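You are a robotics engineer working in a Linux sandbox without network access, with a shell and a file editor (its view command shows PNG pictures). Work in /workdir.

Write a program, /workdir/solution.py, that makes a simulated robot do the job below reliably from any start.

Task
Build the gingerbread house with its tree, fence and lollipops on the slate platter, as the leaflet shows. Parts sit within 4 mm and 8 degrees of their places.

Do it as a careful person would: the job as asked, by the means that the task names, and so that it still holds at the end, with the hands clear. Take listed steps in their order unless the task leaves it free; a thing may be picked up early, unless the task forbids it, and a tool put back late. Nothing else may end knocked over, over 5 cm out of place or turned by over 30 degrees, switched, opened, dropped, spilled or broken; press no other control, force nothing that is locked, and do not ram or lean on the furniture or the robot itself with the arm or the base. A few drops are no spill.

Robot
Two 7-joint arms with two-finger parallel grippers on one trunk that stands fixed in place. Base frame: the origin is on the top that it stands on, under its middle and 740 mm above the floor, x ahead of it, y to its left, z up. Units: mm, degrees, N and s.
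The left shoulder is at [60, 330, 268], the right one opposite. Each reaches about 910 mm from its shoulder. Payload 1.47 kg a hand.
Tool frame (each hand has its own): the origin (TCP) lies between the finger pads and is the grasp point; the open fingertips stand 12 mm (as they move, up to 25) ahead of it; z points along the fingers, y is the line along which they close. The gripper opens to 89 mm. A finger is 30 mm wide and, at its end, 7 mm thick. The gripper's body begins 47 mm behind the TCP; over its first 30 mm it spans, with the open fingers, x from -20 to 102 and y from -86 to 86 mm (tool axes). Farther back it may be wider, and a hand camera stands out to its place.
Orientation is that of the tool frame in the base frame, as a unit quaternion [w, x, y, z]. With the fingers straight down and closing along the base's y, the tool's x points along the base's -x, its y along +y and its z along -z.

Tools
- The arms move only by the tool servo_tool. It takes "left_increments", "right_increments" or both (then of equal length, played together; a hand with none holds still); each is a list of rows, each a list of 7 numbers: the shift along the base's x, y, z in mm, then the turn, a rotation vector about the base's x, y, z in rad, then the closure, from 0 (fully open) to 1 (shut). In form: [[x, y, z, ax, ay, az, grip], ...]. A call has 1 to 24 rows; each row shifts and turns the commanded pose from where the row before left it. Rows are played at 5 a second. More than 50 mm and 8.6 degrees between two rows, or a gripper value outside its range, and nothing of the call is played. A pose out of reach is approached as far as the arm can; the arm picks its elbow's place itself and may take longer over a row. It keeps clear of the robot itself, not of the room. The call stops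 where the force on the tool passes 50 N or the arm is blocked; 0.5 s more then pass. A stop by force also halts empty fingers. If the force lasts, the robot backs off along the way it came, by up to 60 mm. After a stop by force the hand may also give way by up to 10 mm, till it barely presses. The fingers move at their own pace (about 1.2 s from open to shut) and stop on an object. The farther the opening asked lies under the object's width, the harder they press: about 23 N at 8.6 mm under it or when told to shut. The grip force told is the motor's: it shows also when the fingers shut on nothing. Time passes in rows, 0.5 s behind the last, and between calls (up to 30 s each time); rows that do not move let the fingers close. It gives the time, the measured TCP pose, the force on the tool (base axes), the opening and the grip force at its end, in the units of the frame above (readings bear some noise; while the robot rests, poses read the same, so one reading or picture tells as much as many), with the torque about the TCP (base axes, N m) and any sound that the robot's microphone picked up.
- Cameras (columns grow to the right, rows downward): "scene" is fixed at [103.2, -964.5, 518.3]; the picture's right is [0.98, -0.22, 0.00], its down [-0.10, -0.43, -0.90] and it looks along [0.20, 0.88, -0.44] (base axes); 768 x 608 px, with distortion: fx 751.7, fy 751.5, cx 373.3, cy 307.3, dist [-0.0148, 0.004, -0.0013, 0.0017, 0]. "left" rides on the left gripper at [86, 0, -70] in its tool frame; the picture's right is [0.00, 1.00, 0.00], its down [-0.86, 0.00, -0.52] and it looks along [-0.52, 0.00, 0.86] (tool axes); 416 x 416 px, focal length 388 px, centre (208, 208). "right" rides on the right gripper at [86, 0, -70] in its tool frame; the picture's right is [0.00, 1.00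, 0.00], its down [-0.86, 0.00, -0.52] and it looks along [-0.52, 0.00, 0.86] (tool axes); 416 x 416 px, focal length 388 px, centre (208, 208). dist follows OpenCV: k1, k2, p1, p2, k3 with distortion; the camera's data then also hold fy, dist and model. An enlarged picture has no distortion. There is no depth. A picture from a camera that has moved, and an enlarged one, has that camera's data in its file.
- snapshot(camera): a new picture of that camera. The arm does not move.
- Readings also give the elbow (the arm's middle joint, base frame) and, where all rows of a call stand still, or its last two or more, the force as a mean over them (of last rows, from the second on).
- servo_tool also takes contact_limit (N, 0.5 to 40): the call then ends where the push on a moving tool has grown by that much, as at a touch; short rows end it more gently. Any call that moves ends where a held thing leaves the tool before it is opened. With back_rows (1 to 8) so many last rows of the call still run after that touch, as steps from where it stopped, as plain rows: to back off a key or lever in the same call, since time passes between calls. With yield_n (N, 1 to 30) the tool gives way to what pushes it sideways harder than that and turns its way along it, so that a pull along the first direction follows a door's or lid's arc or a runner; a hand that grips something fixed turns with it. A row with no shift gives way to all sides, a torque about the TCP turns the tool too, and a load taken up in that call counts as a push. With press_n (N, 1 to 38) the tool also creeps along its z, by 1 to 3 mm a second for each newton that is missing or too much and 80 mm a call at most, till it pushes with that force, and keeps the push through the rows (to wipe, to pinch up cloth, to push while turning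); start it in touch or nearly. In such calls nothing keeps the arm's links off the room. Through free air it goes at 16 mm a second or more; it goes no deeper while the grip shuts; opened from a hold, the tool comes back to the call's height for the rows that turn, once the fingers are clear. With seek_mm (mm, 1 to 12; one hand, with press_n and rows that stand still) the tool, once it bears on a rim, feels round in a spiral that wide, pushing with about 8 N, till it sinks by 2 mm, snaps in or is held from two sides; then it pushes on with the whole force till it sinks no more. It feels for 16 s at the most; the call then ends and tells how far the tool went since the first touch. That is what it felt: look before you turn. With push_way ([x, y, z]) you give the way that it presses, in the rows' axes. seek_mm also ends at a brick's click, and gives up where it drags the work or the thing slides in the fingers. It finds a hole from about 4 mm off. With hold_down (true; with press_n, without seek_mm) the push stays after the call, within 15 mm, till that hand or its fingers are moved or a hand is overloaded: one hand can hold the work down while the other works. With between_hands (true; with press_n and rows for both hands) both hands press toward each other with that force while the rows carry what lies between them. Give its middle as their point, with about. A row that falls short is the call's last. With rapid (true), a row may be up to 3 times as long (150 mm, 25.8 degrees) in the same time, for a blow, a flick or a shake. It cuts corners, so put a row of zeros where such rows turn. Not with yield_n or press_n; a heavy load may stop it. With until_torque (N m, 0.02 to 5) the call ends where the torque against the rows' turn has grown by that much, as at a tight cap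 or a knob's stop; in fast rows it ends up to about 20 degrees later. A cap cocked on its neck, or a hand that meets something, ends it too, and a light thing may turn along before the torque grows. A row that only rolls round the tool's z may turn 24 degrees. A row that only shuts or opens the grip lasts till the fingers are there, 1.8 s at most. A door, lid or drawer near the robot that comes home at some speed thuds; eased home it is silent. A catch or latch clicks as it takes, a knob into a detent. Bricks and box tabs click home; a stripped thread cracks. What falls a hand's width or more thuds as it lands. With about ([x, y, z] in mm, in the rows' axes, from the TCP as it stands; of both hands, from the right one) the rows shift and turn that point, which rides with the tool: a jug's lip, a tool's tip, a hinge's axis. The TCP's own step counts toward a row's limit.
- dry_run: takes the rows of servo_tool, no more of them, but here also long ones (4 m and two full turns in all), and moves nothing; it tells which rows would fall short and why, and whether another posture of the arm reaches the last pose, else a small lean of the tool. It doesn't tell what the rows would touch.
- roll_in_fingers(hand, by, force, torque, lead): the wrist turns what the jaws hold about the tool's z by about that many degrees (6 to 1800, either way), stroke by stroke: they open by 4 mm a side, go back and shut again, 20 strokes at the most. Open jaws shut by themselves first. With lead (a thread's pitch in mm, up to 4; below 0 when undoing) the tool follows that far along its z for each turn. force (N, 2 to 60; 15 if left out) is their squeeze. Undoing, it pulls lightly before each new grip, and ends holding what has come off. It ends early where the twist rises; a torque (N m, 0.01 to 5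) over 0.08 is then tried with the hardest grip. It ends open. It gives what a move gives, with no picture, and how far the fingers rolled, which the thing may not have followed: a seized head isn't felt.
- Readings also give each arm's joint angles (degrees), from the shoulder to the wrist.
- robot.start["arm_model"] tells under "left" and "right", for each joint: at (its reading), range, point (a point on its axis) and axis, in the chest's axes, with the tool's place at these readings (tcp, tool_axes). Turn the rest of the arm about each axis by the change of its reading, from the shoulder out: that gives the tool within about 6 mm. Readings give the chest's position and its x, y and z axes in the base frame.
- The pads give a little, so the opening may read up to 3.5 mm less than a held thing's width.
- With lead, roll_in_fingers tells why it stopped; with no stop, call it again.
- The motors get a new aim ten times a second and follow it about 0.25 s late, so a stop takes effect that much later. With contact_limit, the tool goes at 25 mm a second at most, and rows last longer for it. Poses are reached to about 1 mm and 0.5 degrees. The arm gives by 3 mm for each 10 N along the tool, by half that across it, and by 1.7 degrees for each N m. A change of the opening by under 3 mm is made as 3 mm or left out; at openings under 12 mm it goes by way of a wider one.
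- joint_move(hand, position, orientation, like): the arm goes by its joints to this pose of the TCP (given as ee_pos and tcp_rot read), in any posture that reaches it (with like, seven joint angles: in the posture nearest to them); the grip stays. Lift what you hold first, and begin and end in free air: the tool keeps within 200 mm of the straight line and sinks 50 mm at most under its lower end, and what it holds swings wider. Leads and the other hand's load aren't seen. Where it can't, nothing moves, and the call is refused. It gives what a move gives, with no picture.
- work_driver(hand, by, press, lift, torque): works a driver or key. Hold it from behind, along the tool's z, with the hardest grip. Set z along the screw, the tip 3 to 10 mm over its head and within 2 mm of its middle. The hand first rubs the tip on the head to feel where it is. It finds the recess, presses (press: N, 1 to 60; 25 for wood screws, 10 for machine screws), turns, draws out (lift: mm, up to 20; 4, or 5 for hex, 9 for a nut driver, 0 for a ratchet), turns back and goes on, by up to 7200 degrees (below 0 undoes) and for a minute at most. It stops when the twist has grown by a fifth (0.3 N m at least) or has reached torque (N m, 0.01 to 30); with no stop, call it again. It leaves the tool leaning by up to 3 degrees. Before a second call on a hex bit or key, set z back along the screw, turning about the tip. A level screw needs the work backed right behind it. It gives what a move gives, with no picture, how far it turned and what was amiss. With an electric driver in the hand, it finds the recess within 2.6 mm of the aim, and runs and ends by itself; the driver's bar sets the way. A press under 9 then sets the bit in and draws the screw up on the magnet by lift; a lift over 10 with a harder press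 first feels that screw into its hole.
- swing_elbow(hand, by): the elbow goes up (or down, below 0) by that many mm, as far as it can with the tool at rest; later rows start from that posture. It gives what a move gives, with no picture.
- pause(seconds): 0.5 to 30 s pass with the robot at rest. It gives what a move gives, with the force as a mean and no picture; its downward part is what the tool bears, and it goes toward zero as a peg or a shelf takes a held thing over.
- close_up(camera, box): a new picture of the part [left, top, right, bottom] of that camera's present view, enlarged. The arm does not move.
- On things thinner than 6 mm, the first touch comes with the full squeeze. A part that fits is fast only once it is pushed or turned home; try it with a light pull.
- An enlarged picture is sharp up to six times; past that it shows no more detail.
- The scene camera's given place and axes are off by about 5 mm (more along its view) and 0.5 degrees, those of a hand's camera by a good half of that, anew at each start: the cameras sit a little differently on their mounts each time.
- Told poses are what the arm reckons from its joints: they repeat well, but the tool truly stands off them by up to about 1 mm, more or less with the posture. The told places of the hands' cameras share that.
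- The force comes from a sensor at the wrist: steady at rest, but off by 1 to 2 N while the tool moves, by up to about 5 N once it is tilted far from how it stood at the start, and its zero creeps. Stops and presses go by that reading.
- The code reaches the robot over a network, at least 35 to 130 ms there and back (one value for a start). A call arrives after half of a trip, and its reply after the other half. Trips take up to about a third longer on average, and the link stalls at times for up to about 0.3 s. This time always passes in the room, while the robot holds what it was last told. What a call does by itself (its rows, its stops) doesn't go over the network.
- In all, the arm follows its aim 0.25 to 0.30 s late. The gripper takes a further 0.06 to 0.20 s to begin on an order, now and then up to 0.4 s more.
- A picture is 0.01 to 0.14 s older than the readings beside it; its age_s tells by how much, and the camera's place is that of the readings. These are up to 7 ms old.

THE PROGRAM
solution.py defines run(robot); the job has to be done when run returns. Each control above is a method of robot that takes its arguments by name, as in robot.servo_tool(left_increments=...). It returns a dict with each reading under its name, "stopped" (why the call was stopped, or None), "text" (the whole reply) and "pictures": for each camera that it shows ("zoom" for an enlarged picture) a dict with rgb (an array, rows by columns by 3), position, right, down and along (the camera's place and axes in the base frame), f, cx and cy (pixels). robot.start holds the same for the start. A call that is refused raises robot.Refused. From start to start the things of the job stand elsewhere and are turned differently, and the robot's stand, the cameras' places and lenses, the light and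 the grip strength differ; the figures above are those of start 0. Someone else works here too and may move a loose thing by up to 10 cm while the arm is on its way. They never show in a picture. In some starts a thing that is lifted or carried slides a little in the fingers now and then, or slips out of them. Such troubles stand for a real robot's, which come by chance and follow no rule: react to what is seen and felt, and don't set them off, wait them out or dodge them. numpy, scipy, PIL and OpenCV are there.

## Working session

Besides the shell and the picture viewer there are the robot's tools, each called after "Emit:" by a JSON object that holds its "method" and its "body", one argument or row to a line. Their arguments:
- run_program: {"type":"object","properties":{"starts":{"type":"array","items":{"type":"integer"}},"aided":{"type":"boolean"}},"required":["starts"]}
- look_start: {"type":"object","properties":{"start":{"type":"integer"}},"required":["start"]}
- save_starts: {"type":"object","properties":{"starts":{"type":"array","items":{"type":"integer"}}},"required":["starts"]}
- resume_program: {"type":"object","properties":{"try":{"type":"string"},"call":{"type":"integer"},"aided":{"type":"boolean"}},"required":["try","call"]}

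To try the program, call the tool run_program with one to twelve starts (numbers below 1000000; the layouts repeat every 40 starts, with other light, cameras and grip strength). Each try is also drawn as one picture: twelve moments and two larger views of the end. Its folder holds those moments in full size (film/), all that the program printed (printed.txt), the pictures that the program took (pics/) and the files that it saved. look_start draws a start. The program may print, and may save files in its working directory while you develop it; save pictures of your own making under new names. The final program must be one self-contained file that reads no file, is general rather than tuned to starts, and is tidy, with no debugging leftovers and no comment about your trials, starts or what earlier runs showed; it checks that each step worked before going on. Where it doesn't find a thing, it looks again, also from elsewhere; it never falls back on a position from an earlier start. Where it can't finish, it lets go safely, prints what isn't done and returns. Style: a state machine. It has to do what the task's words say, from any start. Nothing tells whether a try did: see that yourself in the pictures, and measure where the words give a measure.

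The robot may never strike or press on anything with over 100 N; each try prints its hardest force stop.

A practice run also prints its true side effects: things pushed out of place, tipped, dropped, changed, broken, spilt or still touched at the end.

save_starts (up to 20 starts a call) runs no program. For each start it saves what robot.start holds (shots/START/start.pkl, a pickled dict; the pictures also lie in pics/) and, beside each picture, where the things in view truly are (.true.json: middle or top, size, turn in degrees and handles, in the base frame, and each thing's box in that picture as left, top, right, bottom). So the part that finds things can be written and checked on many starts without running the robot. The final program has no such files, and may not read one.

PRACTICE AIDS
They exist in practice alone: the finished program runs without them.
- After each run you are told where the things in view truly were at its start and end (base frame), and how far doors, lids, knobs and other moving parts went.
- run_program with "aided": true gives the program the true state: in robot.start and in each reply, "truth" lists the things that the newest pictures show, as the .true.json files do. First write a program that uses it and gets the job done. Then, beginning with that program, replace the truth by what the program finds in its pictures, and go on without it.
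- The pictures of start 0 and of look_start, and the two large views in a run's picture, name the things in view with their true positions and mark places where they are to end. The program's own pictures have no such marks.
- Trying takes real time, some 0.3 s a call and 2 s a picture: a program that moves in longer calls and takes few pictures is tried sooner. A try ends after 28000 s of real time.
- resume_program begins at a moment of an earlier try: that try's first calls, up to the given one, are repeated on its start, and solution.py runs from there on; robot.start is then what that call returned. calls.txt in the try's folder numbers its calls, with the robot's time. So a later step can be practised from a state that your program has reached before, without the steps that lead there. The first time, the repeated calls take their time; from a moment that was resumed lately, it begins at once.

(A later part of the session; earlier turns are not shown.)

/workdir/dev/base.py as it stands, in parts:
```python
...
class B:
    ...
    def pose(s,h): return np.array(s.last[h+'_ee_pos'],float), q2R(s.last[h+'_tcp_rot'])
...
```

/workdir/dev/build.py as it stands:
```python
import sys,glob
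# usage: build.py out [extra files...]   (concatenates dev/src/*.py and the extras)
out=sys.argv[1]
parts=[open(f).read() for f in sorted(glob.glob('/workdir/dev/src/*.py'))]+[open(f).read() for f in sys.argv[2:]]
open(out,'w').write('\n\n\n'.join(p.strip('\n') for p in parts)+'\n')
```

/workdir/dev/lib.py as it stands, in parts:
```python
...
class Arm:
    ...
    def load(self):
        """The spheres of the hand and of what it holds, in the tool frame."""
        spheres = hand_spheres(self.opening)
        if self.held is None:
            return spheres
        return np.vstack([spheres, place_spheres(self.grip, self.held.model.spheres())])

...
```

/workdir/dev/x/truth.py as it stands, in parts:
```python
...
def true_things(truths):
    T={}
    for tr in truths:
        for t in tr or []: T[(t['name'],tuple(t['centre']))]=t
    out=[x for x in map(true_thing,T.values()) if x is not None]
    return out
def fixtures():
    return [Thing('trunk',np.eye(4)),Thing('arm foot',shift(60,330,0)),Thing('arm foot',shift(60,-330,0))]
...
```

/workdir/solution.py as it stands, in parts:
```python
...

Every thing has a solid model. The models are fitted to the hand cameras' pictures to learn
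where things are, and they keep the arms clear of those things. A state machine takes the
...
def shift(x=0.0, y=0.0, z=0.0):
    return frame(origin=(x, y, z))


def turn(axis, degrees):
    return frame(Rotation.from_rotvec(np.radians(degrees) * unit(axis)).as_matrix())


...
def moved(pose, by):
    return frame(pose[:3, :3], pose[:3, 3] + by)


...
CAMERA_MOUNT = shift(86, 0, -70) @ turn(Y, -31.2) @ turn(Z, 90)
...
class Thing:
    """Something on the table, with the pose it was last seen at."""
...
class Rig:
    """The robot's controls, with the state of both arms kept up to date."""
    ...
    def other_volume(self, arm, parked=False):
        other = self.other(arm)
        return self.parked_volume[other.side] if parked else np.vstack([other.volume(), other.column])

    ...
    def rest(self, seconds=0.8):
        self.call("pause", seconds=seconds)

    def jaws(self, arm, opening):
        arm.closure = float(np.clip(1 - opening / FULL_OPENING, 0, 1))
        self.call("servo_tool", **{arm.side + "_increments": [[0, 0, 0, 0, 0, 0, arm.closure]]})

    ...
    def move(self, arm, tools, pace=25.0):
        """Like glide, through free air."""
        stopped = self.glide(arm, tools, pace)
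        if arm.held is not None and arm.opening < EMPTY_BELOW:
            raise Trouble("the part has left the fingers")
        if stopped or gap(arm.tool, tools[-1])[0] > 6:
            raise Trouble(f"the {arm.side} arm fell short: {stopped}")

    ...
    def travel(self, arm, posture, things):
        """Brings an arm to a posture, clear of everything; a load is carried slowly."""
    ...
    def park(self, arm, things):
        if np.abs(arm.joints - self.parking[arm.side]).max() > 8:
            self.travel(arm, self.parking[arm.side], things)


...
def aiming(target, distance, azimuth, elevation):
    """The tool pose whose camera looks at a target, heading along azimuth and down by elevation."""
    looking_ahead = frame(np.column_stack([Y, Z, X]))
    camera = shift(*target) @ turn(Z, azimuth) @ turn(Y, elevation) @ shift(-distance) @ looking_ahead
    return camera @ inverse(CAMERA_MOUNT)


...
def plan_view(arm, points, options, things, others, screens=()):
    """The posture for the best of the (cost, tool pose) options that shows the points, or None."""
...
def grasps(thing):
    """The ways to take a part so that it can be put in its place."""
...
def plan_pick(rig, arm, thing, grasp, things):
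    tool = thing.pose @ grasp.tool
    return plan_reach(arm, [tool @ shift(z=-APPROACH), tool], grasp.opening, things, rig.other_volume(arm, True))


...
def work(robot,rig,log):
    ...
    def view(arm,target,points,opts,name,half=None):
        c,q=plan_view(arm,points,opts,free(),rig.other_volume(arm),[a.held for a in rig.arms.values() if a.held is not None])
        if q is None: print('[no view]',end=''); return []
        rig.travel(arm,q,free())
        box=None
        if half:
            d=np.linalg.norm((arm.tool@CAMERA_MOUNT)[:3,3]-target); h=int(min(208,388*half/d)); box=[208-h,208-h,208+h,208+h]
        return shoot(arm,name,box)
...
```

View /workdir/dev/m1.png

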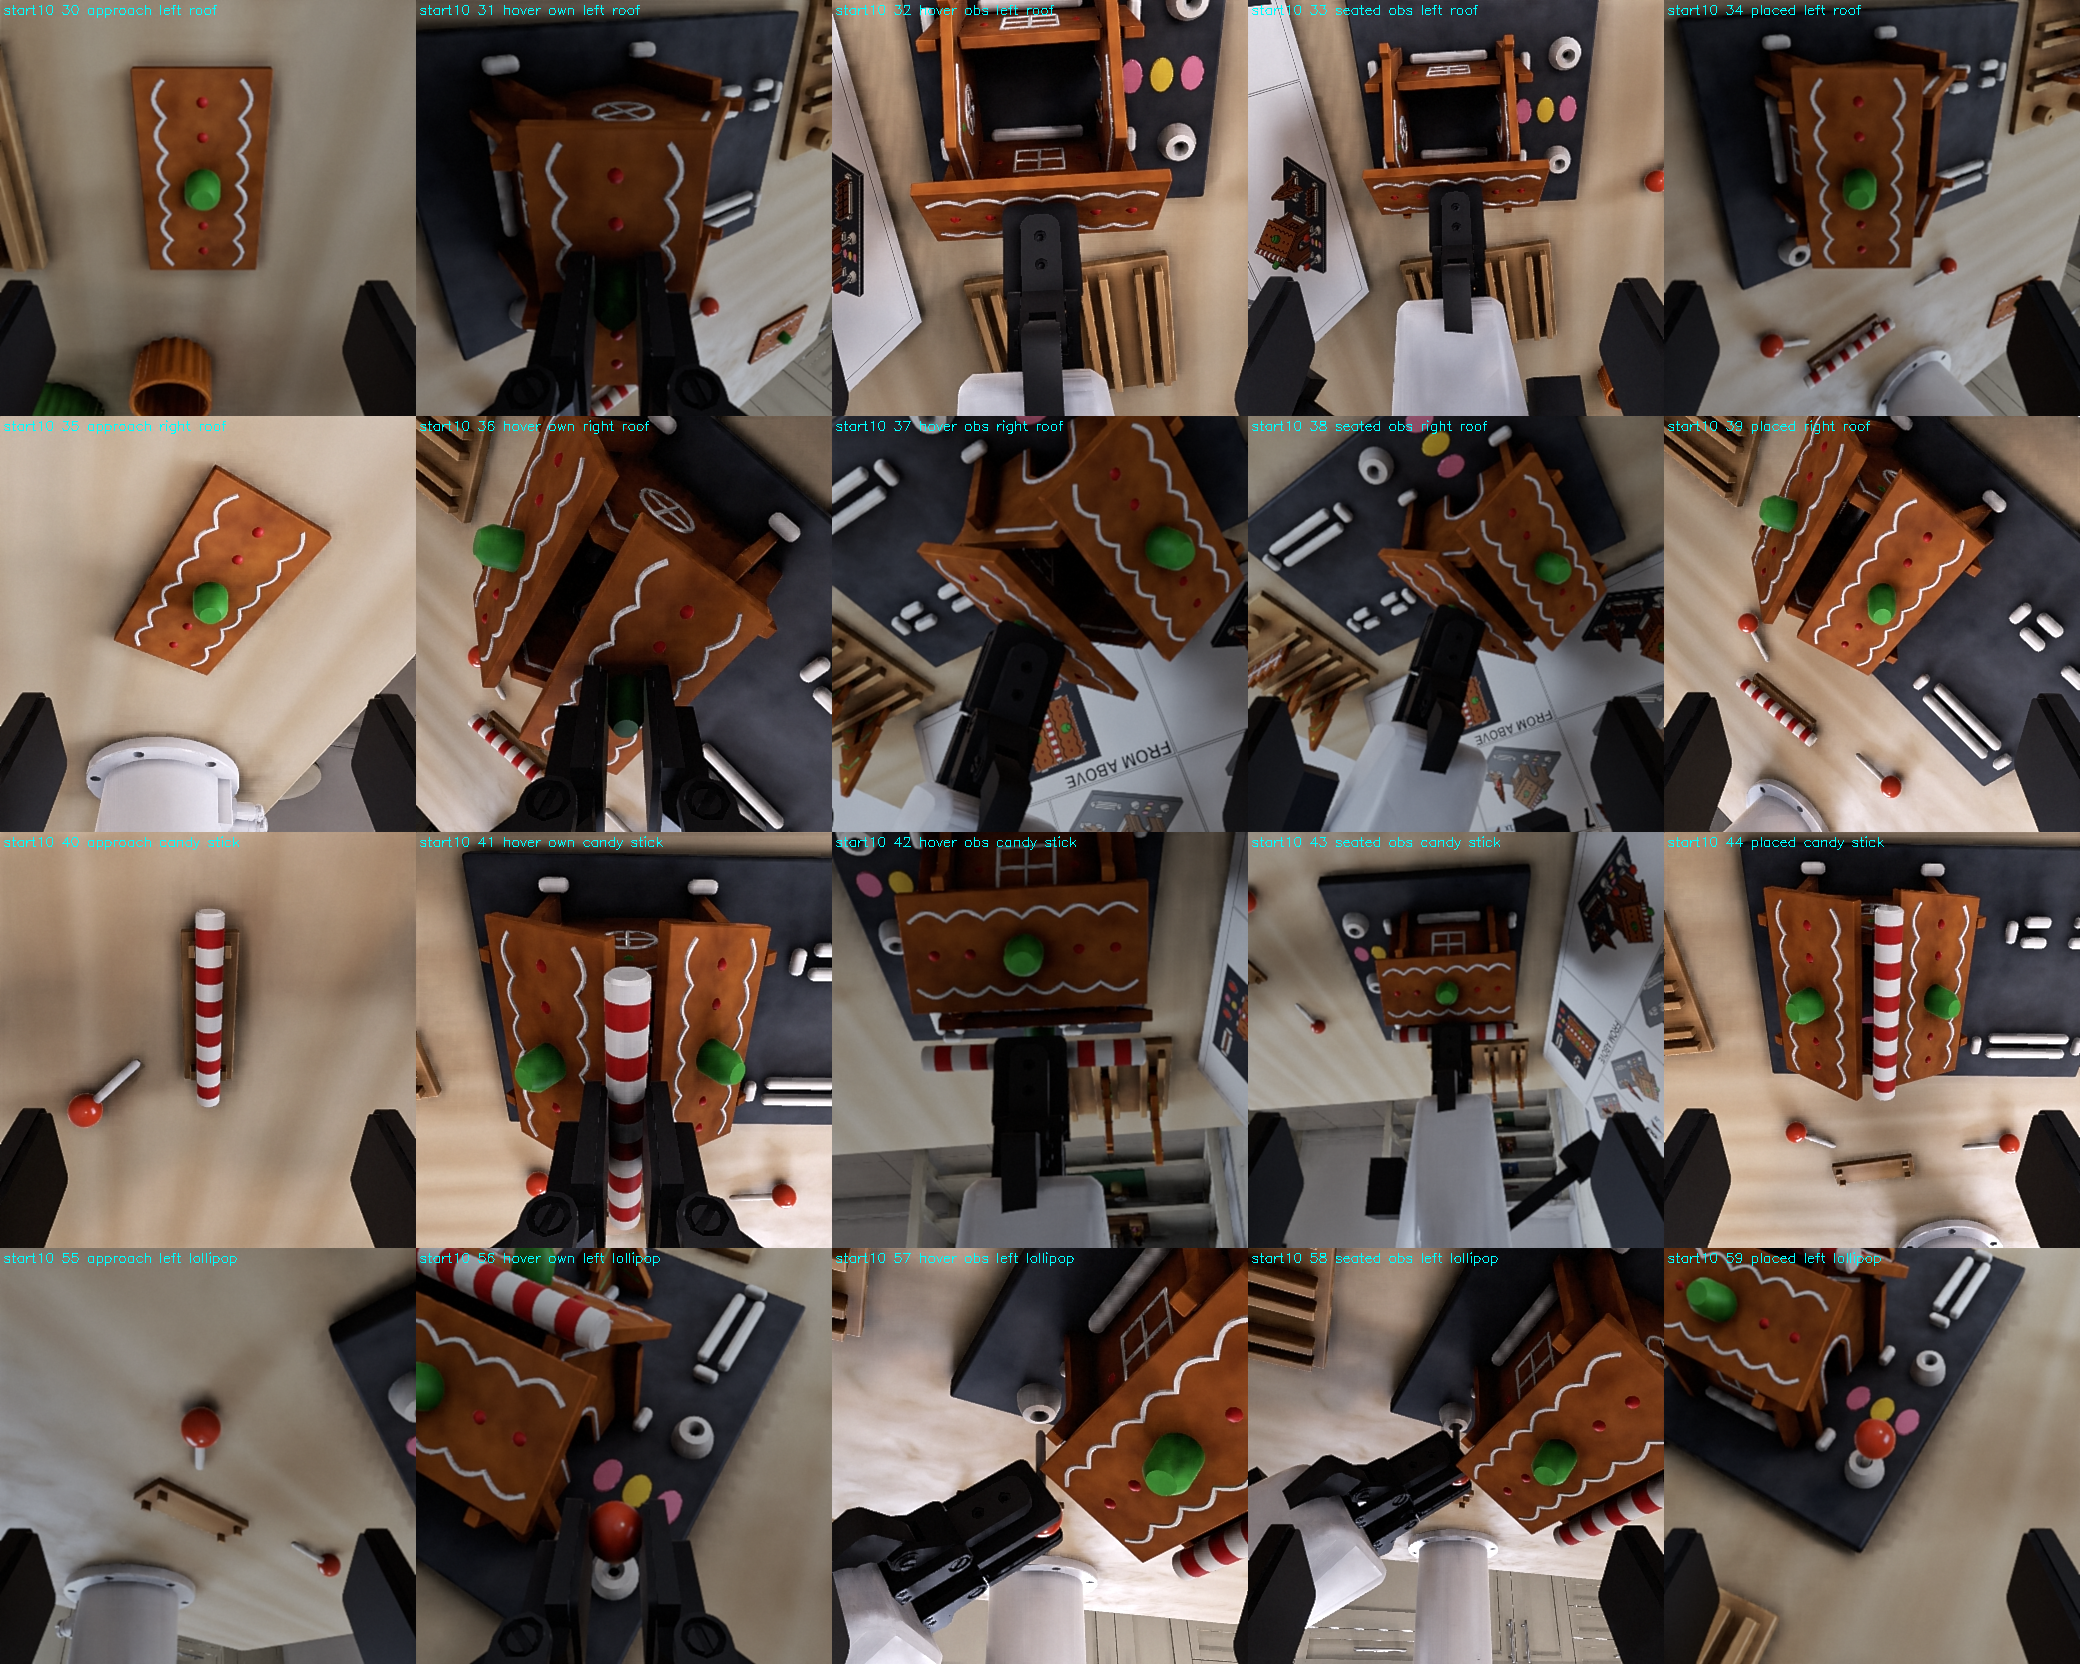

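```bash
cd /workdir; cat > dev/x/common.py <<'E'
import pickle, time
class Dev:
    def __init__(s,robot):
        s.robot=robot; s.rig=Rig(robot); s.log=[]
        s.things=fixtures()+[Thing("leaflet",shift(420,-100,0)@turn(Y,36)),Thing("leaflet",shift(420,-400,0)@turn(Y,36))]
    def save(s): pickle.dump(dict(start=s.robot.start,log=s.log),open('log.pkl','wb'))
    def shoot(s,arm,name,box=None,rest=True):
        rig=s.rig
        if rest: rig.rest()
        r=s.robot.snapshot(camera=arm.side) if box is None else s.robot.close_up(camera=arm.side,box=box)
        p=list(r['pictures'].values())[0]
        s.log.append(dict(name=name,side=arm.side,picture=p,truth=r.get('truth'),tools={k:a.tool for k,a in rig.arms.items()},joints={k:a.joints for k,a in rig.arms.items()},openings={k:a.opening for k,a in rig.arms.items()},
            things=[(t.kind,t.pose.copy(),t.place) for t in s.things],held={k:(None if a.held is None else s.things.index(a.held),a.grip) for k,a in rig.arms.items()}))
        return r.get('truth') or []
    def free(s): return [t for t in s.things if all(t is not a.held for a in s.rig.arms.values())]
    def view(s,arm,target,points,opts,name,half=None):
        rig=s.rig
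        c,q=plan_view(arm,points,opts,s.free(),rig.other_volume(arm),[a.held for a in rig.arms.values() if a.held is not None])
        if q is None: print('[no view]',end=''); return []
        rig.travel(arm,q,s.free())
        box=None
        if half:
            d=np.linalg.norm((arm.tool@CAMERA_MOUNT)[:3,3]-target); h=int(np.clip(388*half/d,35,208)); box=[208-h,208-h,208+h,208+h]
        return s.shoot(arm,name,box)
    def survey(s):
        rig=s.rig
        for a in rig.arms.values(): rig.park(a,s.things)
        trs=[]
        for side,spots in (("left",[(200,110),(440,90)]),("right",[(200,-190),(440,-200),(440,-500),(210,-520)])):
            arm=rig.arms[side]
            for x,y in spots: trs.append(s.view(arm,None,np.array([[x,y,200.]]),[(0,aiming((x,y,0),490,0,90 if x<300 else 85))],'survey'))
            rig.park(arm,s.things)
        s.things[:]=fixtures()+true_things(trs)
        s.P=[t for t in s.things if t.kind=='platter'][0]
E
cat > dev/x/exp1.py <<'E'
def run(robot):
    d=Dev(robot); rig=d.rig; d.survey()
    key=int(round(d.P.pose[0,3]))
    mode={383:0,404:1,372:2,368:3}[key]
    th=max([t for t in d.things if t.kind=='roof'],key=lambda t:t.pose[1,3])
    arm=rig.arms['left']
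    g,pk=min([(g,plan_pick(rig,arm,th,g,d.things)) for g in grasps(th) if g.cost<0.05],key=lambda x:x[1][0] if x[1] else 99)
    rig.travel(arm,pk[1],d.things); tool=th.pose@g.tool
    rig.jaws(arm,30); rig.move(arm,[tool],8); d.shoot(arm,'at')
    def rep(n):
        r=robot.pause(seconds=0.6); print(n,r['left_width'],r['left_finger_force'],r['left_contact_force'],end=' | ')
    if mode==0: rig.jaws(arm,0); rep('shut')
    if mode==1: rig.jaws(arm,0); rep('shut')
    if mode==2: rig.jaws(arm,19); rep(19); rig.jaws(arm,15); rep(15)
    if mode==3: rig.jaws(arm,19); rep(19); rig.jaws(arm,13); rep(13)
    if mode:
        rig.move(arm,[moved(tool,50*Z)],8); rep('up')
        rig.move(arm,[moved(tool,50*Z)@turn(X,35)],8); rep('tilt'); d.shoot(arm,'tilt'); rig.rest(10); rep('later')
        rig.move(arm,[moved(tool,50*Z),moved(tool,2*Z)],6)
    rig.jaws(arm,30); rig.move(arm,[moved(tool,70*Z)]); d.shoot(arm,'after')
    print('mode',mode); d.save()
E
python3 dev/build.py solution.py dev/x/truth.py dev/x/common.py dev/x/exp1.py
```

```text
(no output)
```

Emit:
{"method": "run_program", "body": {
  "starts": [0,3,5,6],
  "aided": true
}}

```text
start 0: the program ran to its end; ended at 56 s after 33 calls; force stops 0; side effects: none; picture: runs/011_start0/film.png
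truly, at the start (base frame, mm): slate platter middle [383.0, -109.0, 12.0], turned -90.0 degrees; gingerbread side wall middle [360.0, 117.0, 36.0], turned -96.0 degrees; gingerbread side wall middle [398.0, 113.0, 36.0], turned -96.0 degrees; gingerbread door gable middle [435.0, 108.0, 52.0], turned -96.0 degrees; gingerbread back gable middle [473.0, 104.0, 52.0], turned -96.0 degrees; gingerbread roof panel middle [109.0, 56.0, 11.0], turned -175.0 degrees; gingerbread roof panel middle [233.0, -358.0, 11.0], turned 91.0 degrees; striped candy stick middle [215.0, -131.0, 12.0], turned -21.0 degrees; forked tree biscuit middle [424.0, -332.0, 37.0], turned -90.0 degrees; pointed tree biscuit middle [462.0, -332.0, 45.0], turned -90.0 degrees; fence biscuit middle [386.0, -332.0, 26.0], turned -90.0 degrees; orange lollipop middle [489.0, -454.0, 6.0], turned 160.0 degrees; orange lollipop middle [217.0, -240.0, 6.0], turned 144.0 degrees; gingerbread leaflet middle [626.0, -91.0, 133.0], turned -86.0 degrees; wall biscuit holder middle [416.0, 110.0, 9.0], turned -96.0 degrees; stick rest middle [215.0, -131.0, 6.0], turned -111.0 degrees
truly, at the end (base frame, mm): slate platter middle [383.0, -109.0, 12.0], turned -90.0 degrees; gingerbread side wall middle [360.0, 117.0, 36.0], turned -96.0 degrees; gingerbread side wall middle [398.0, 113.0, 36.0], turned -96.0 degrees; gingerbread door gable middle [435.0, 108.0, 52.0], turned -96.0 degrees; gingerbread back gable middle [473.0, 104.0, 52.0], turned -96.0 degrees; gingerbread roof panel middle [109.0, 56.0, 11.0], turned -175.0 degrees; gingerbread roof panel middle [233.0, -358.0, 11.0], turned 91.0 degrees; striped candy stick middle [215.0, -131.0, 12.0], turned -21.0 degrees; forked tree biscuit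 middle [424.0, -332.0, 37.0], turned -90.0 degrees; pointed tree biscuit middle [462.0, -332.0, 45.0], turned -90.0 degrees; fence biscuit middle [386.0, -332.0, 26.0], turned -90.0 degrees; orange lollipop middle [489.0, -454.0, 6.0], turned 160.0 degrees; orange lollipop middle [217.0, -240.0, 6.0], turned 144.0 degrees; stick rest middle [215.0, -131.0, 6.0], turned -111.0 degrees; orange biscuit cutter middle [295.0, 270.0, 16.0], turned -21.0 degrees; wall biscuit holder middle [416.0, 110.0, 9.0], turned -96.0 degrees
shut 15.0 23.1 [0.2, 0.1, 0.6] | mode 0

start 3: the program ran to its end; ended at 82 s after 42 calls; force stops 0; side effects: house roof broken; picture: runs/011_start3/film.png
truly, at the start (base frame, mm): slate platter middle [404.0, -117.0, 12.0], turned -99.0 degrees; gingerbread side wall middle [357.0, 139.0, 36.0], turned -89.0 degrees; gingerbread side wall middle [395.0, 140.0, 36.0], turned -89.0 degrees; gingerbread door gable middle [433.0, 141.0, 52.0], turned -89.0 degrees; gingerbread back gable middle [471.0, 141.0, 52.0], turned -89.0 degrees; gingerbread roof panel middle [238.0, 152.0, 11.0], turned 73.0 degrees; gingerbread roof panel middle [201.0, -239.0, 11.0], turned 148.0 degrees; striped candy stick middle [233.0, 3.0, 12.0], turned -8.0 degrees; forked tree biscuit middle [384.0, -375.0, 37.0], turned -83.0 degrees; pointed tree biscuit middle [422.0, -371.0, 45.0], turned -83.0 degrees; fence biscuit middle [346.0, -380.0, 26.0], turned -83.0 degrees; orange lollipop middle [111.0, -98.0, 6.0], turned 51.0 degrees; orange lollipop middle [238.0, -361.0, 6.0], turned -64.0 degrees; gingerbread leaflet middle [626.0, -97.0, 133.0], turned -89.0 degrees; garden biscuit holder middle [365.0, -377.0, 12.0],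 turned -83.0 degrees; wall biscuit holder middle [414.0, 140.0, 9.0], turned -89.0 degrees
truly, at the end (base frame, mm): slate platter middle [404.0, -117.0, 12.0], turned -99.0 degrees; gingerbread side wall middle [357.0, 139.0, 36.0], turned -89.0 degrees; gingerbread side wall middle [395.0, 140.0, 36.0], turned -89.0 degrees; gingerbread door gable middle [433.0, 141.0, 52.0], turned -89.0 degrees; gingerbread back gable middle [471.0, 141.0, 52.0], turned -89.0 degrees; gingerbread roof panel middle [239.0, 152.0, 11.0], turned 74.0 degrees; gingerbread roof panel middle [201.0, -239.0, 11.0], turned 148.0 degrees; striped candy stick middle [233.0, 3.0, 12.0], turned -8.0 degrees; forked tree biscuit middle [384.0, -375.0, 37.0], turned -83.0 degrees; pointed tree biscuit middle [422.0, -371.0, 45.0], turned -83.0 degrees; fence biscuit middle [346.0, -380.0, 26.0], turned -83.0 degrees; orange lollipop middle [111.0, -98.0, 6.0], turned 51.0 degrees; orange lollipop middle [238.0, -361.0, 6.0], turned -64.0 degrees; stick rest middle [233.0, 3.0, 6.0], turned -98.0 degrees; wall biscuit holder middle [414.0, 140.0, 9.0], turned -89.0 degrees; green biscuit cutter middle [380.0, 330.0, 16.0], turned 25.0 degrees
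shut 14.0 27.8 [0.0, 0.4, 0.0] | up 13.7 27.7 [0.1, 0.4, -0.5] | tilt 13.7 28.5 [-0.1, 0.3, -0.8] | later 13.7 27.9 [-0.1, 0.3, -0.7] | mode 1

start 5: the program ran to its end; ended at 81 s after 44 calls; force stops 0; side effects: none; picture: runs/011_start5/film.png
truly, at the start (base frame, mm): slate platter middle [372.0, -116.0, 12.0], turned -95.0 degrees; gingerbread side wall middle [340.0, 118.0, 36.0], turned -100.0 degrees; gingerbread side wall middle [378.0, 112.0, 36.0], turned -100.0 degrees; gingerbread door gable middle [415.0, 106.0, 52.0], turned -100.0 degrees; gingerbread back gable middle [453.0, 99.0, 52.0], turned -100.0 degrees; gingerbread roof panel middle [195.0, 25.0, 11.0], turned 50.0 degrees; gingerbread roof panel middle [167.0, -225.0, 11.0], turned 174.0 degrees; striped candy stick middle [237.0, -102.0, 12.0], turned 3.0 degrees; forked tree biscuit middle [424.0, -332.0, 37.0], turned -90.0 degrees; pointed tree biscuit middle [462.0, -332.0, 45.0], turned -90.0 degrees; fence biscuit middle [386.0, -332.0, 26.0], turned -90.0 degrees; orange lollipop middle [310.0, -436.0, 6.0], turned 107.0 degrees; orange lollipop middle [223.0, -392.0, 6.0], turned 47.0 degrees; wall biscuit holder middle [397.0, 109.0, 9.0], turned -100.0 degrees; garden biscuit holder middle [405.0, -332.0, 12.0], turned -90.0 degrees; stick rest middle [237.0, -102.0, 6.0], turned -87.0 degrees
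truly, at the end (base frame, mm): slate platter middle [372.0, -116.0, 12.0], turned -95.0 degrees; gingerbread side wall middle [340.0, 118.0, 36.0], turned -100.0 degrees; gingerbread side wall middle [378.0, 112.0, 36.0], turned -100.0 degrees; gingerbread door gable middle [415.0, 106.0, 52.0], turned -100.0 degrees; gingerbread back gable middle [453.0, 99.0, 52.0], turned -100.0 degrees; gingerbread roof panel middle [196.0, 26.0, 11.0], turned 50.0 degrees; gingerbread roof panel middle [167.0, -225.0, 11.0], turned 174.0 degrees; striped candy stick middle [237.0, -102.0, 12.0], turned 3.0 degrees; forked tree biscuit middle [424.0, -332.0, 37.0], turned -90.0 degrees; pointed tree biscuit middle [462.0, -332.0, 45.0], turned -90.0 degrees; fence biscuit middle [386.0, -332.0, 26.0], turned -90.0 degrees; orange lollipop middle [310.0, -436.0, 6.0], turned 107.0 degrees; orange lollipop middle [223.0, -392.0, 6.0], turned 47.0 degrees; stick rest middle [237.0, -102.0, 6.0], turned -87.0 degrees; wall biscuit holder middle [397.0, 109.0, 9.0], turned -100.0 degrees; orange biscuit cutter middle [295.0, 270.0, 16.0], turned -21.0 degrees
19 18.5 0.0 [0.4, 0.0, 0.1] | 15 16.0 3.2 [0.3, 0.2, 0.1] | up 16.0 3.0 [0.4, 0.0, -0.2] | tilt 16.0 2.5 [0.6, 0.2, -0.4] | later 16.0 2.5 [0.5, 0.1, -0.4] | mode 2

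start 6: the program crashed; ended at 44 s after 22 calls; force stops 0; side effects: none; picture: runs/011_start6/film.png
truly, at the start (base frame, mm): slate platter middle [368.0, -122.0, 12.0], turned -88.0 degrees; gingerbread side wall middle [373.0, 154.0, 36.0], turned -121.0 degrees; gingerbread side wall middle [406.0, 134.0, 36.0], turned -121.0 degrees; gingerbread door gable middle [438.0, 114.0, 52.0], turned -121.0 degrees; gingerbread back gable middle [471.0, 94.0, 52.0], turned -121.0 degrees; gingerbread roof panel middle [113.0, 11.0, 11.0], turned 29.0 degrees; gingerbread roof panel middle [79.0, -170.0, 11.0], turned -176.0 degrees; striped candy stick middle [212.0, -138.0, 12.0], turned 26.0 degrees; forked tree biscuit middle [392.0, -363.0, 37.0], turned -106.0 degrees; pointed tree biscuit middle [429.0, -373.0, 45.0], turned -106.0 degrees; fence biscuit middle [356.0, -352.0, 26.0], turned -106.0 degrees; orange lollipop middle [482.0, 4.0, 6.0], turned 96.0 degrees; orange lollipop middle [223.0, -384.0, 6.0], turned 78.0 degrees; gingerbread leaflet middle [644.0, -147.0, 133.0], turned -91.0 degrees; wall biscuit holder middle [422.0, 124.0, 9.0], turned -121.0 degrees; garden biscuit holder middle [374.0, -357.0, 12.0], turned -106.0 degrees
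truly, at the end (base frame, mm): slate platter middle [368.0, -122.0, 12.0], turned -88.0 degrees; gingerbread side wall middle [373.0, 154.0, 36.0], turned -121.0 degrees; gingerbread side wall middle [406.0, 134.0, 36.0], turned -121.0 degrees; gingerbread door gable middle [438.0, 114.0, 52.0], turned -121.0 degrees; gingerbread back gable middle [471.0, 94.0, 52.0], turned -121.0 degrees; gingerbread roof panel middle [113.0, 11.0, 11.0], turned 29.0 degrees; gingerbread roof panel middle [79.0, -170.0, 11.0], turned -176.0 degrees; striped candy stick middle [212.0, -138.0, 12.0], turned 26.0 degrees; forked tree biscuit middle [392.0, -363.0, 37.0], turned -106.0 degrees; pointed tree biscuit middle [429.0, -373.0, 45.0], turned -106.0 degrees; fence biscuit middle [356.0, -352.0, 26.0], turned -106.0 degrees; orange lollipop middle [482.0, 4.0, 6.0], turned 96.0 degrees; orange lollipop middle [223.0, -384.0, 6.0], turned 78.0 degrees; green biscuit cutter middle [380.0, 330.0, 16.0], turned 25.0 degrees; purple biscuit cutter middle [260.0, 350.0, 16.0], turned -90.0 degrees; orange biscuit cutter middle [295.0, 270.0, 16.0], turned -21.0 degrees
Traceback (most recent call last):
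  File "solution.py", line 993, in run
    rig.travel(arm,pk[1],d.things); tool=th.pose@g.tool
                   ~~^^^
TypeError: 'NoneType' object is not subscriptable
```

```bash
cd /workdir; python3 - <<'E'
import pickle,cv2,numpy as np
L=pickle.load(open('runs/010_start10/log.pkl','rb'))['log']
for i in range(55,66): print(i,L[i]['name'],L[i]['side'],[ (t['centre'],t['yaw'],t['tilt'],t['foot_top_z']) for t in L[i]['truth'] if 'lolli' in t['name']])
def crop(im,x,y,h): return cv2.resize(im[max(0,y-h):y+h,max(0,x-h):x+h,::-1],(500,500),interpolation=cv2.INTER_CUBIC)
p=pickle.load(open('runs/005_start0/plat_top.pkl','rb'))['rgb']
ims=[crop(L[57]['picture']['rgb'],208,190,55),crop(L[40]['picture']['rgb'],105,260,55),crop(p,864,285,90),crop(L[30]['picture']['rgb'],202,190,35)]
cv2.imwrite('dev/m1.png',np.hstack(ims))
E
grep -n -E "close_up|snapshot" runs/010_start10/calls.txt | tail -18 | tr '\n' ';'
```

```text
55 approach left lollipop left [([266.0, -199.0, 6.0], 139.0, 80, [-9.0, 22.0]), ([241.0, -366.0, 6.0], 13.0, 80, [-9.0, 22.0])]
56 hover own left lollipop left [([361.0, -224.0, 59.0], 32.0, 1, [32.0, 85.0]), ([241.0, -366.0, 6.0], 13.0, 80, [-9.0, 22.0])]
57 hover obs left lollipop right [([361.0, -224.0, 59.0], 32.0, 1, [32.0, 85.0]), ([241.0, -366.0, 6.0], 13.0, 80, [-9.0, 22.0])]
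58 seated obs left lollipop right [([361.0, -224.0, 39.0], 32.0, 1, [13.0, 66.0]), ([241.0, -366.0, 6.0], 13.0, 80, [-9.0, 22.0])]
59 placed left lollipop left [([358.0, -222.0, 38.0], 34.0, 10, [10.0, 66.0]), ([241.0, -366.0, 6.0], 13.0, 80, [-9.0, 22.0])]
60 approach right lollipop right [([358.0, -222.0, 38.0], 34.0, 10, [10.0, 66.0]), ([241.0, -366.0, 6.0], 13.0, 80, [-9.0, 22.0])]
61 hover own right lollipop right [([358.0, -222.0, 38.0], 34.0, 10, [10.0, 66.0]), ([353.0, -302.0, 57.0], 153.0, 2, [31.0, 84.0])]
62 hover obs right lollipop left [([358.0, -222.0, 38.0], 34.0, 10, [10.0, 66.0]), ([353.0, -302.0, 57.0], 153.0, 2, [31.0, 84.0])]
63 seated obs right lollipop left [([358.0, -222.0, 38.0], 34.0, 10, [10.0, 66.0]), ([353.0, -302.0, 39.0], 154.0, 2, [13.0, 66.0])]
64 placed right lollipop right [([358.0, -222.0, 38.0], 34.0, 10, [10.0, 66.0]), ([353.0, -306.0, 38.0], 154.0, 10, [10.0, 66.0])]
65 approach fence right [([358.0, -222.0, 38.0], 34.0, 10, [10.0, 66.0]), ([353.0, -306.0, 38.0], 154.0, 10, [10.0, 66.0])]
277:277 484.6 s close_up;283:283 499.0 s snapshot;288:288 505.9 s snapshot;293:293 513.5 s snapshot;303:303 533.2 s snapshot;306:306 540.2 s close_up;310:310 546.8 s snapshot;315:315 553.2 s snapshot;322:322 564.0 s snapshot;332:332 581.0 s snapshot;336:336 587.4 s close_up;340:340 593.5 s snapshot;345:345 599.8 s snapshot;350:350 607.5 s snapshot;360:360 626.1 s snapshot;364:364 633.1 s close_up;368:368 638.3 s snapshot;373:373 644.8 s snapshot;
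```

View /workdir/dev/m1.png

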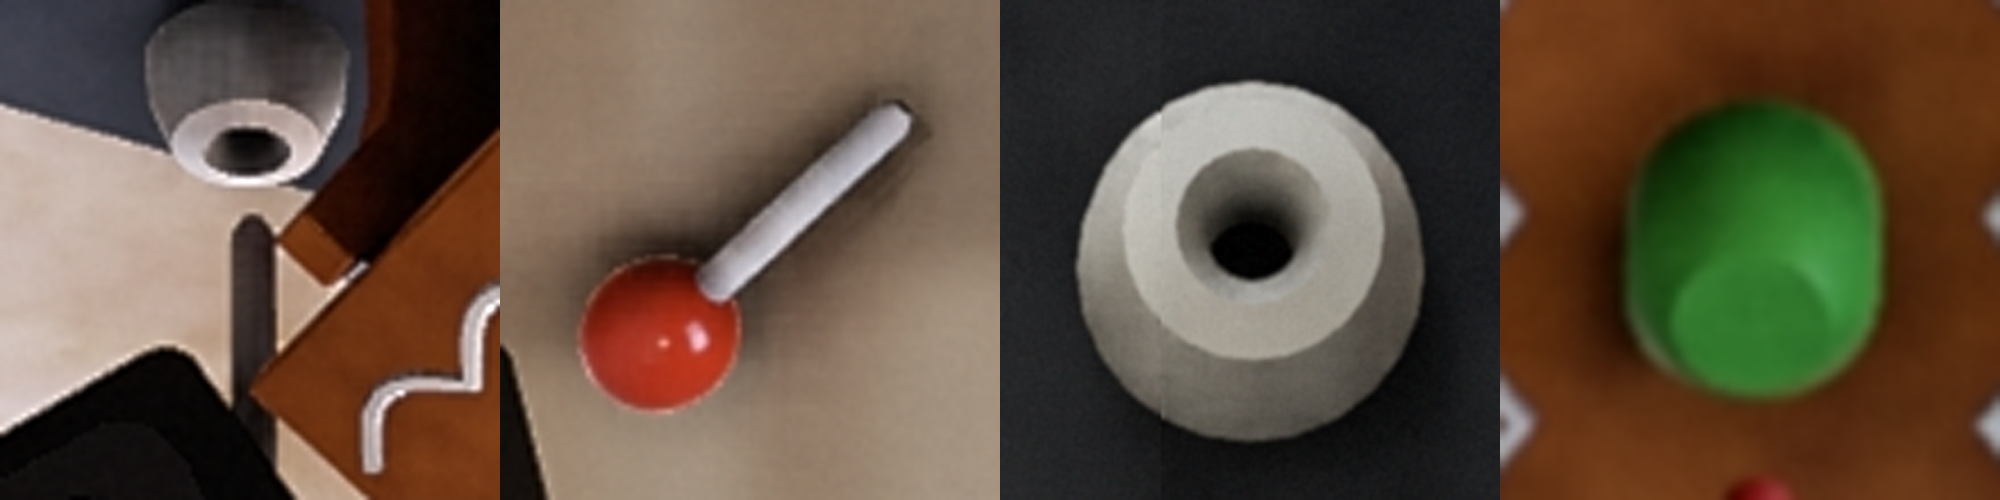

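```bash
cd /workdir; ls -la . dev dev/src dev/x runs; wc -l dev/src/*.py dev/x/*.py
```

```text
.:
total 76
drwxr-xr-x  7 agent agent  4096 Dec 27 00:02 .
drwxr-xr-x 22 root  root   4096 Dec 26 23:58 ..
drwxr-xr-x  4 agent agent  4096 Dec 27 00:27 dev
drwxr-xr-x  2 agent agent  4096 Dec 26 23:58 pics
drwxr-xr-x 33 agent agent  4096 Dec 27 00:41 runs
drwxr-xr-x 32 agent agent  4096 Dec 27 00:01 shots
-rw-r--r--  1 agent agent 46346 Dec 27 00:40 solution.py
drwxr-xr-x  3 agent agent  4096 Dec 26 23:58 start0

dev:
total 8944
drwxr-xr-x 4 agent agent    4096 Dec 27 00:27 .
drwxr-xr-x 7 agent agent    4096 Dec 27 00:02 ..
-rw-r--r-- 1 agent agent    5262 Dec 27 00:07 base.py
-rw-r--r-- 1 agent agent     300 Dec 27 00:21 build.py
-rw-r--r-- 1 agent agent    1605 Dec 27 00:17 col.py
-rw-r--r-- 1 agent agent     772 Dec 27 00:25 feas.py
-rw-r--r-- 1 agent agent    1271 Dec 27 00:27 feas2.py
-rw-r--r-- 1 agent agent  474009 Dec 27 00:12 g1.png
-rw-r--r-- 1 agent agent  591786 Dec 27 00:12 g11.png
-rw-r--r-- 1 agent agent  638941 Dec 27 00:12 g26.png
-rw-r--r-- 1 agent agent  578462 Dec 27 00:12 g5.png
-rw-r--r-- 1 agent agent     911 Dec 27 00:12 grid.py
-rw-r--r-- 1 agent agent     722 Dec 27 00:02 lay.py
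-rw-r--r-- 1 agent agent   28374 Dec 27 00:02 lay.txt
-rw-r--r-- 1 agent agent 3016465 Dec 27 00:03 leaf.png
-rw-r--r-- 1 agent agent   43030 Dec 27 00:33 lib.py
-rw-r--r-- 1 agent agent  828060 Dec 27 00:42 m1.png
-rw-r--r-- 1 agent agent 2876973 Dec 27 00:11 m2.png
-rw-r--r-- 1 agent agent     593 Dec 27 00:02 mont.py
-rw-r--r-- 1 agent agent    1009 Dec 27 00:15 ortho.py
-rw-r--r-- 1 agent agent    1474 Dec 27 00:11 rect.py
-rw-r--r-- 1 agent agent     555 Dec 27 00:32 showlog.py
drwxr-xr-x 2 agent agent    4096 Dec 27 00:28 src
drwxr-xr-x 2 agent agent    4096 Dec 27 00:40 x

dev/src:
total 64
drwxr-xr-x 2 agent agent  4096 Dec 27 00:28 .
drwxr-xr-x 4 agent agent  4096 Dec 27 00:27 ..
-rw-r--r-- 1 agent agent  2807 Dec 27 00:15 01_geom.py
-rw-r--r-- 1 agent agent 10706 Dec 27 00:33 02_parts.py
-rw-r--r-- 1 agent agent  9030 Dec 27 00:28 03_arm.py
-rw-r--r-- 1 agent agent  5945 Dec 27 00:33 04_scene.py
-rw-r--r-- 1 agent agent  4646 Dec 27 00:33 05_rig.py
-rw-r--r-- 1 agent agent  4229 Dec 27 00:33 06_view.py
-rw-r--r-- 1 agent agent  3718 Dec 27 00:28 09_plan.py

dev/x:
total 36
drwxr-xr-x 2 agent agent 4096 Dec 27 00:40 .
drwxr-xr-x 4 agent agent 4096 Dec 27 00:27 ..
-rw-r--r-- 1 agent agent 9299 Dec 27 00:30 aided.py
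-rw-r--r-- 1 agent agent 2121 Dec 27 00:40 common.py
-rw-r--r-- 1 agent agent 1191 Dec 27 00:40 exp1.py
-rw-r--r-- 1 agent agent 2218 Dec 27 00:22 survey.py
-rw-r--r-- 1 agent agent 1947 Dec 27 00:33 truth.py

runs:
total 132
drwxr-xr-x 33 agent agent 4096 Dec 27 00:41 .
drwxr-xr-x  7 agent agent 4096 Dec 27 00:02 ..
drwxr-xr-x  3 agent agent 4096 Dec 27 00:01 002_start1
drwxr-xr-x  4 agent agent 4096 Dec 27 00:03 004_start0
drwxr-xr-x  4 agent agent 4096 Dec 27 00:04 005_start0
drwxr-xr-x  4 agent agent 4096 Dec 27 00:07 006_start0
drwxr-xr-x  4 agent agent 4096 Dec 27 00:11 007_start0
drwxr-xr-x  4 agent agent 4096 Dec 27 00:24 008_start0
drwxr-xr-x  4 agent agent 4096 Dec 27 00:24 008_start1
drwxr-xr-x  4 agent agent 4096 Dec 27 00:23 008_start10
drwxr-xr-x  4 agent agent 4096 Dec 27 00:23 008_start12
drwxr-xr-x  4 agent agent 4096 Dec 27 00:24 008_start13
drwxr-xr-x  4 agent agent 4096 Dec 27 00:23 008_start14
drwxr-xr-x  4 agent agent 4096 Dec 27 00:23 008_start18
drwxr-xr-x  4 agent agent 4096 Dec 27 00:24 008_start2
drwxr-xr-x  4 agent agent 4096 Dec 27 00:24 008_start26
drwxr-xr-x  4 agent agent 4096 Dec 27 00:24 008_start29
drwxr-xr-x  4 agent agent 4096 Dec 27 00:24 008_start3
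drwxr-xr-x  4 agent agent 4096 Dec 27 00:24 008_start8
drwxr-xr-x  4 agent agent 4096 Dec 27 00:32 009_start0
drwxr-xr-x  4 agent agent 4096 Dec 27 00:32 009_start3
drwxr-xr-x  4 agent agent 4096 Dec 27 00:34 010_start0
drwxr-xr-x  4 agent agent 4096 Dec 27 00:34 010_start1
drwxr-xr-x  4 agent agent 4096 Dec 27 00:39 010_start10
drwxr-xr-x  4 agent agent 4096 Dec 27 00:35 010_start12
drwxr-xr-x  4 agent agent 4096 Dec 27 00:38 010_start2
drwxr-xr-x  4 agent agent 4096 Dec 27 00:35 010_start3
drwxr-xr-x  4 agent agent 4096 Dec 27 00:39 010_start4
drwxr-xr-x  4 agent agent 4096 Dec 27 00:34 010_start5
drwxr-xr-x  4 agent agent 4096 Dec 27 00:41 011_start0
drwxr-xr-x  4 agent agent 4096 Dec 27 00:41 011_start3
drwxr-xr-x  4 agent agent 4096 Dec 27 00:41 011_start5
drwxr-xr-x  4 agent agent 4096 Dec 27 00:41 011_start6
   99 dev/src/01_geom.py
  221 dev/src/02_parts.py
  175 dev/src/03_arm.py
  137 dev/src/04_scene.py
  105 dev/src/05_rig.py
   87 dev/src/06_view.py
   85 dev/src/09_plan.py
  140 dev/x/aided.py
   34 dev/x/common.py
   21 dev/x/exp1.py
   45 dev/x/survey.py
   36 dev/x/truth.py
 1185 total
```

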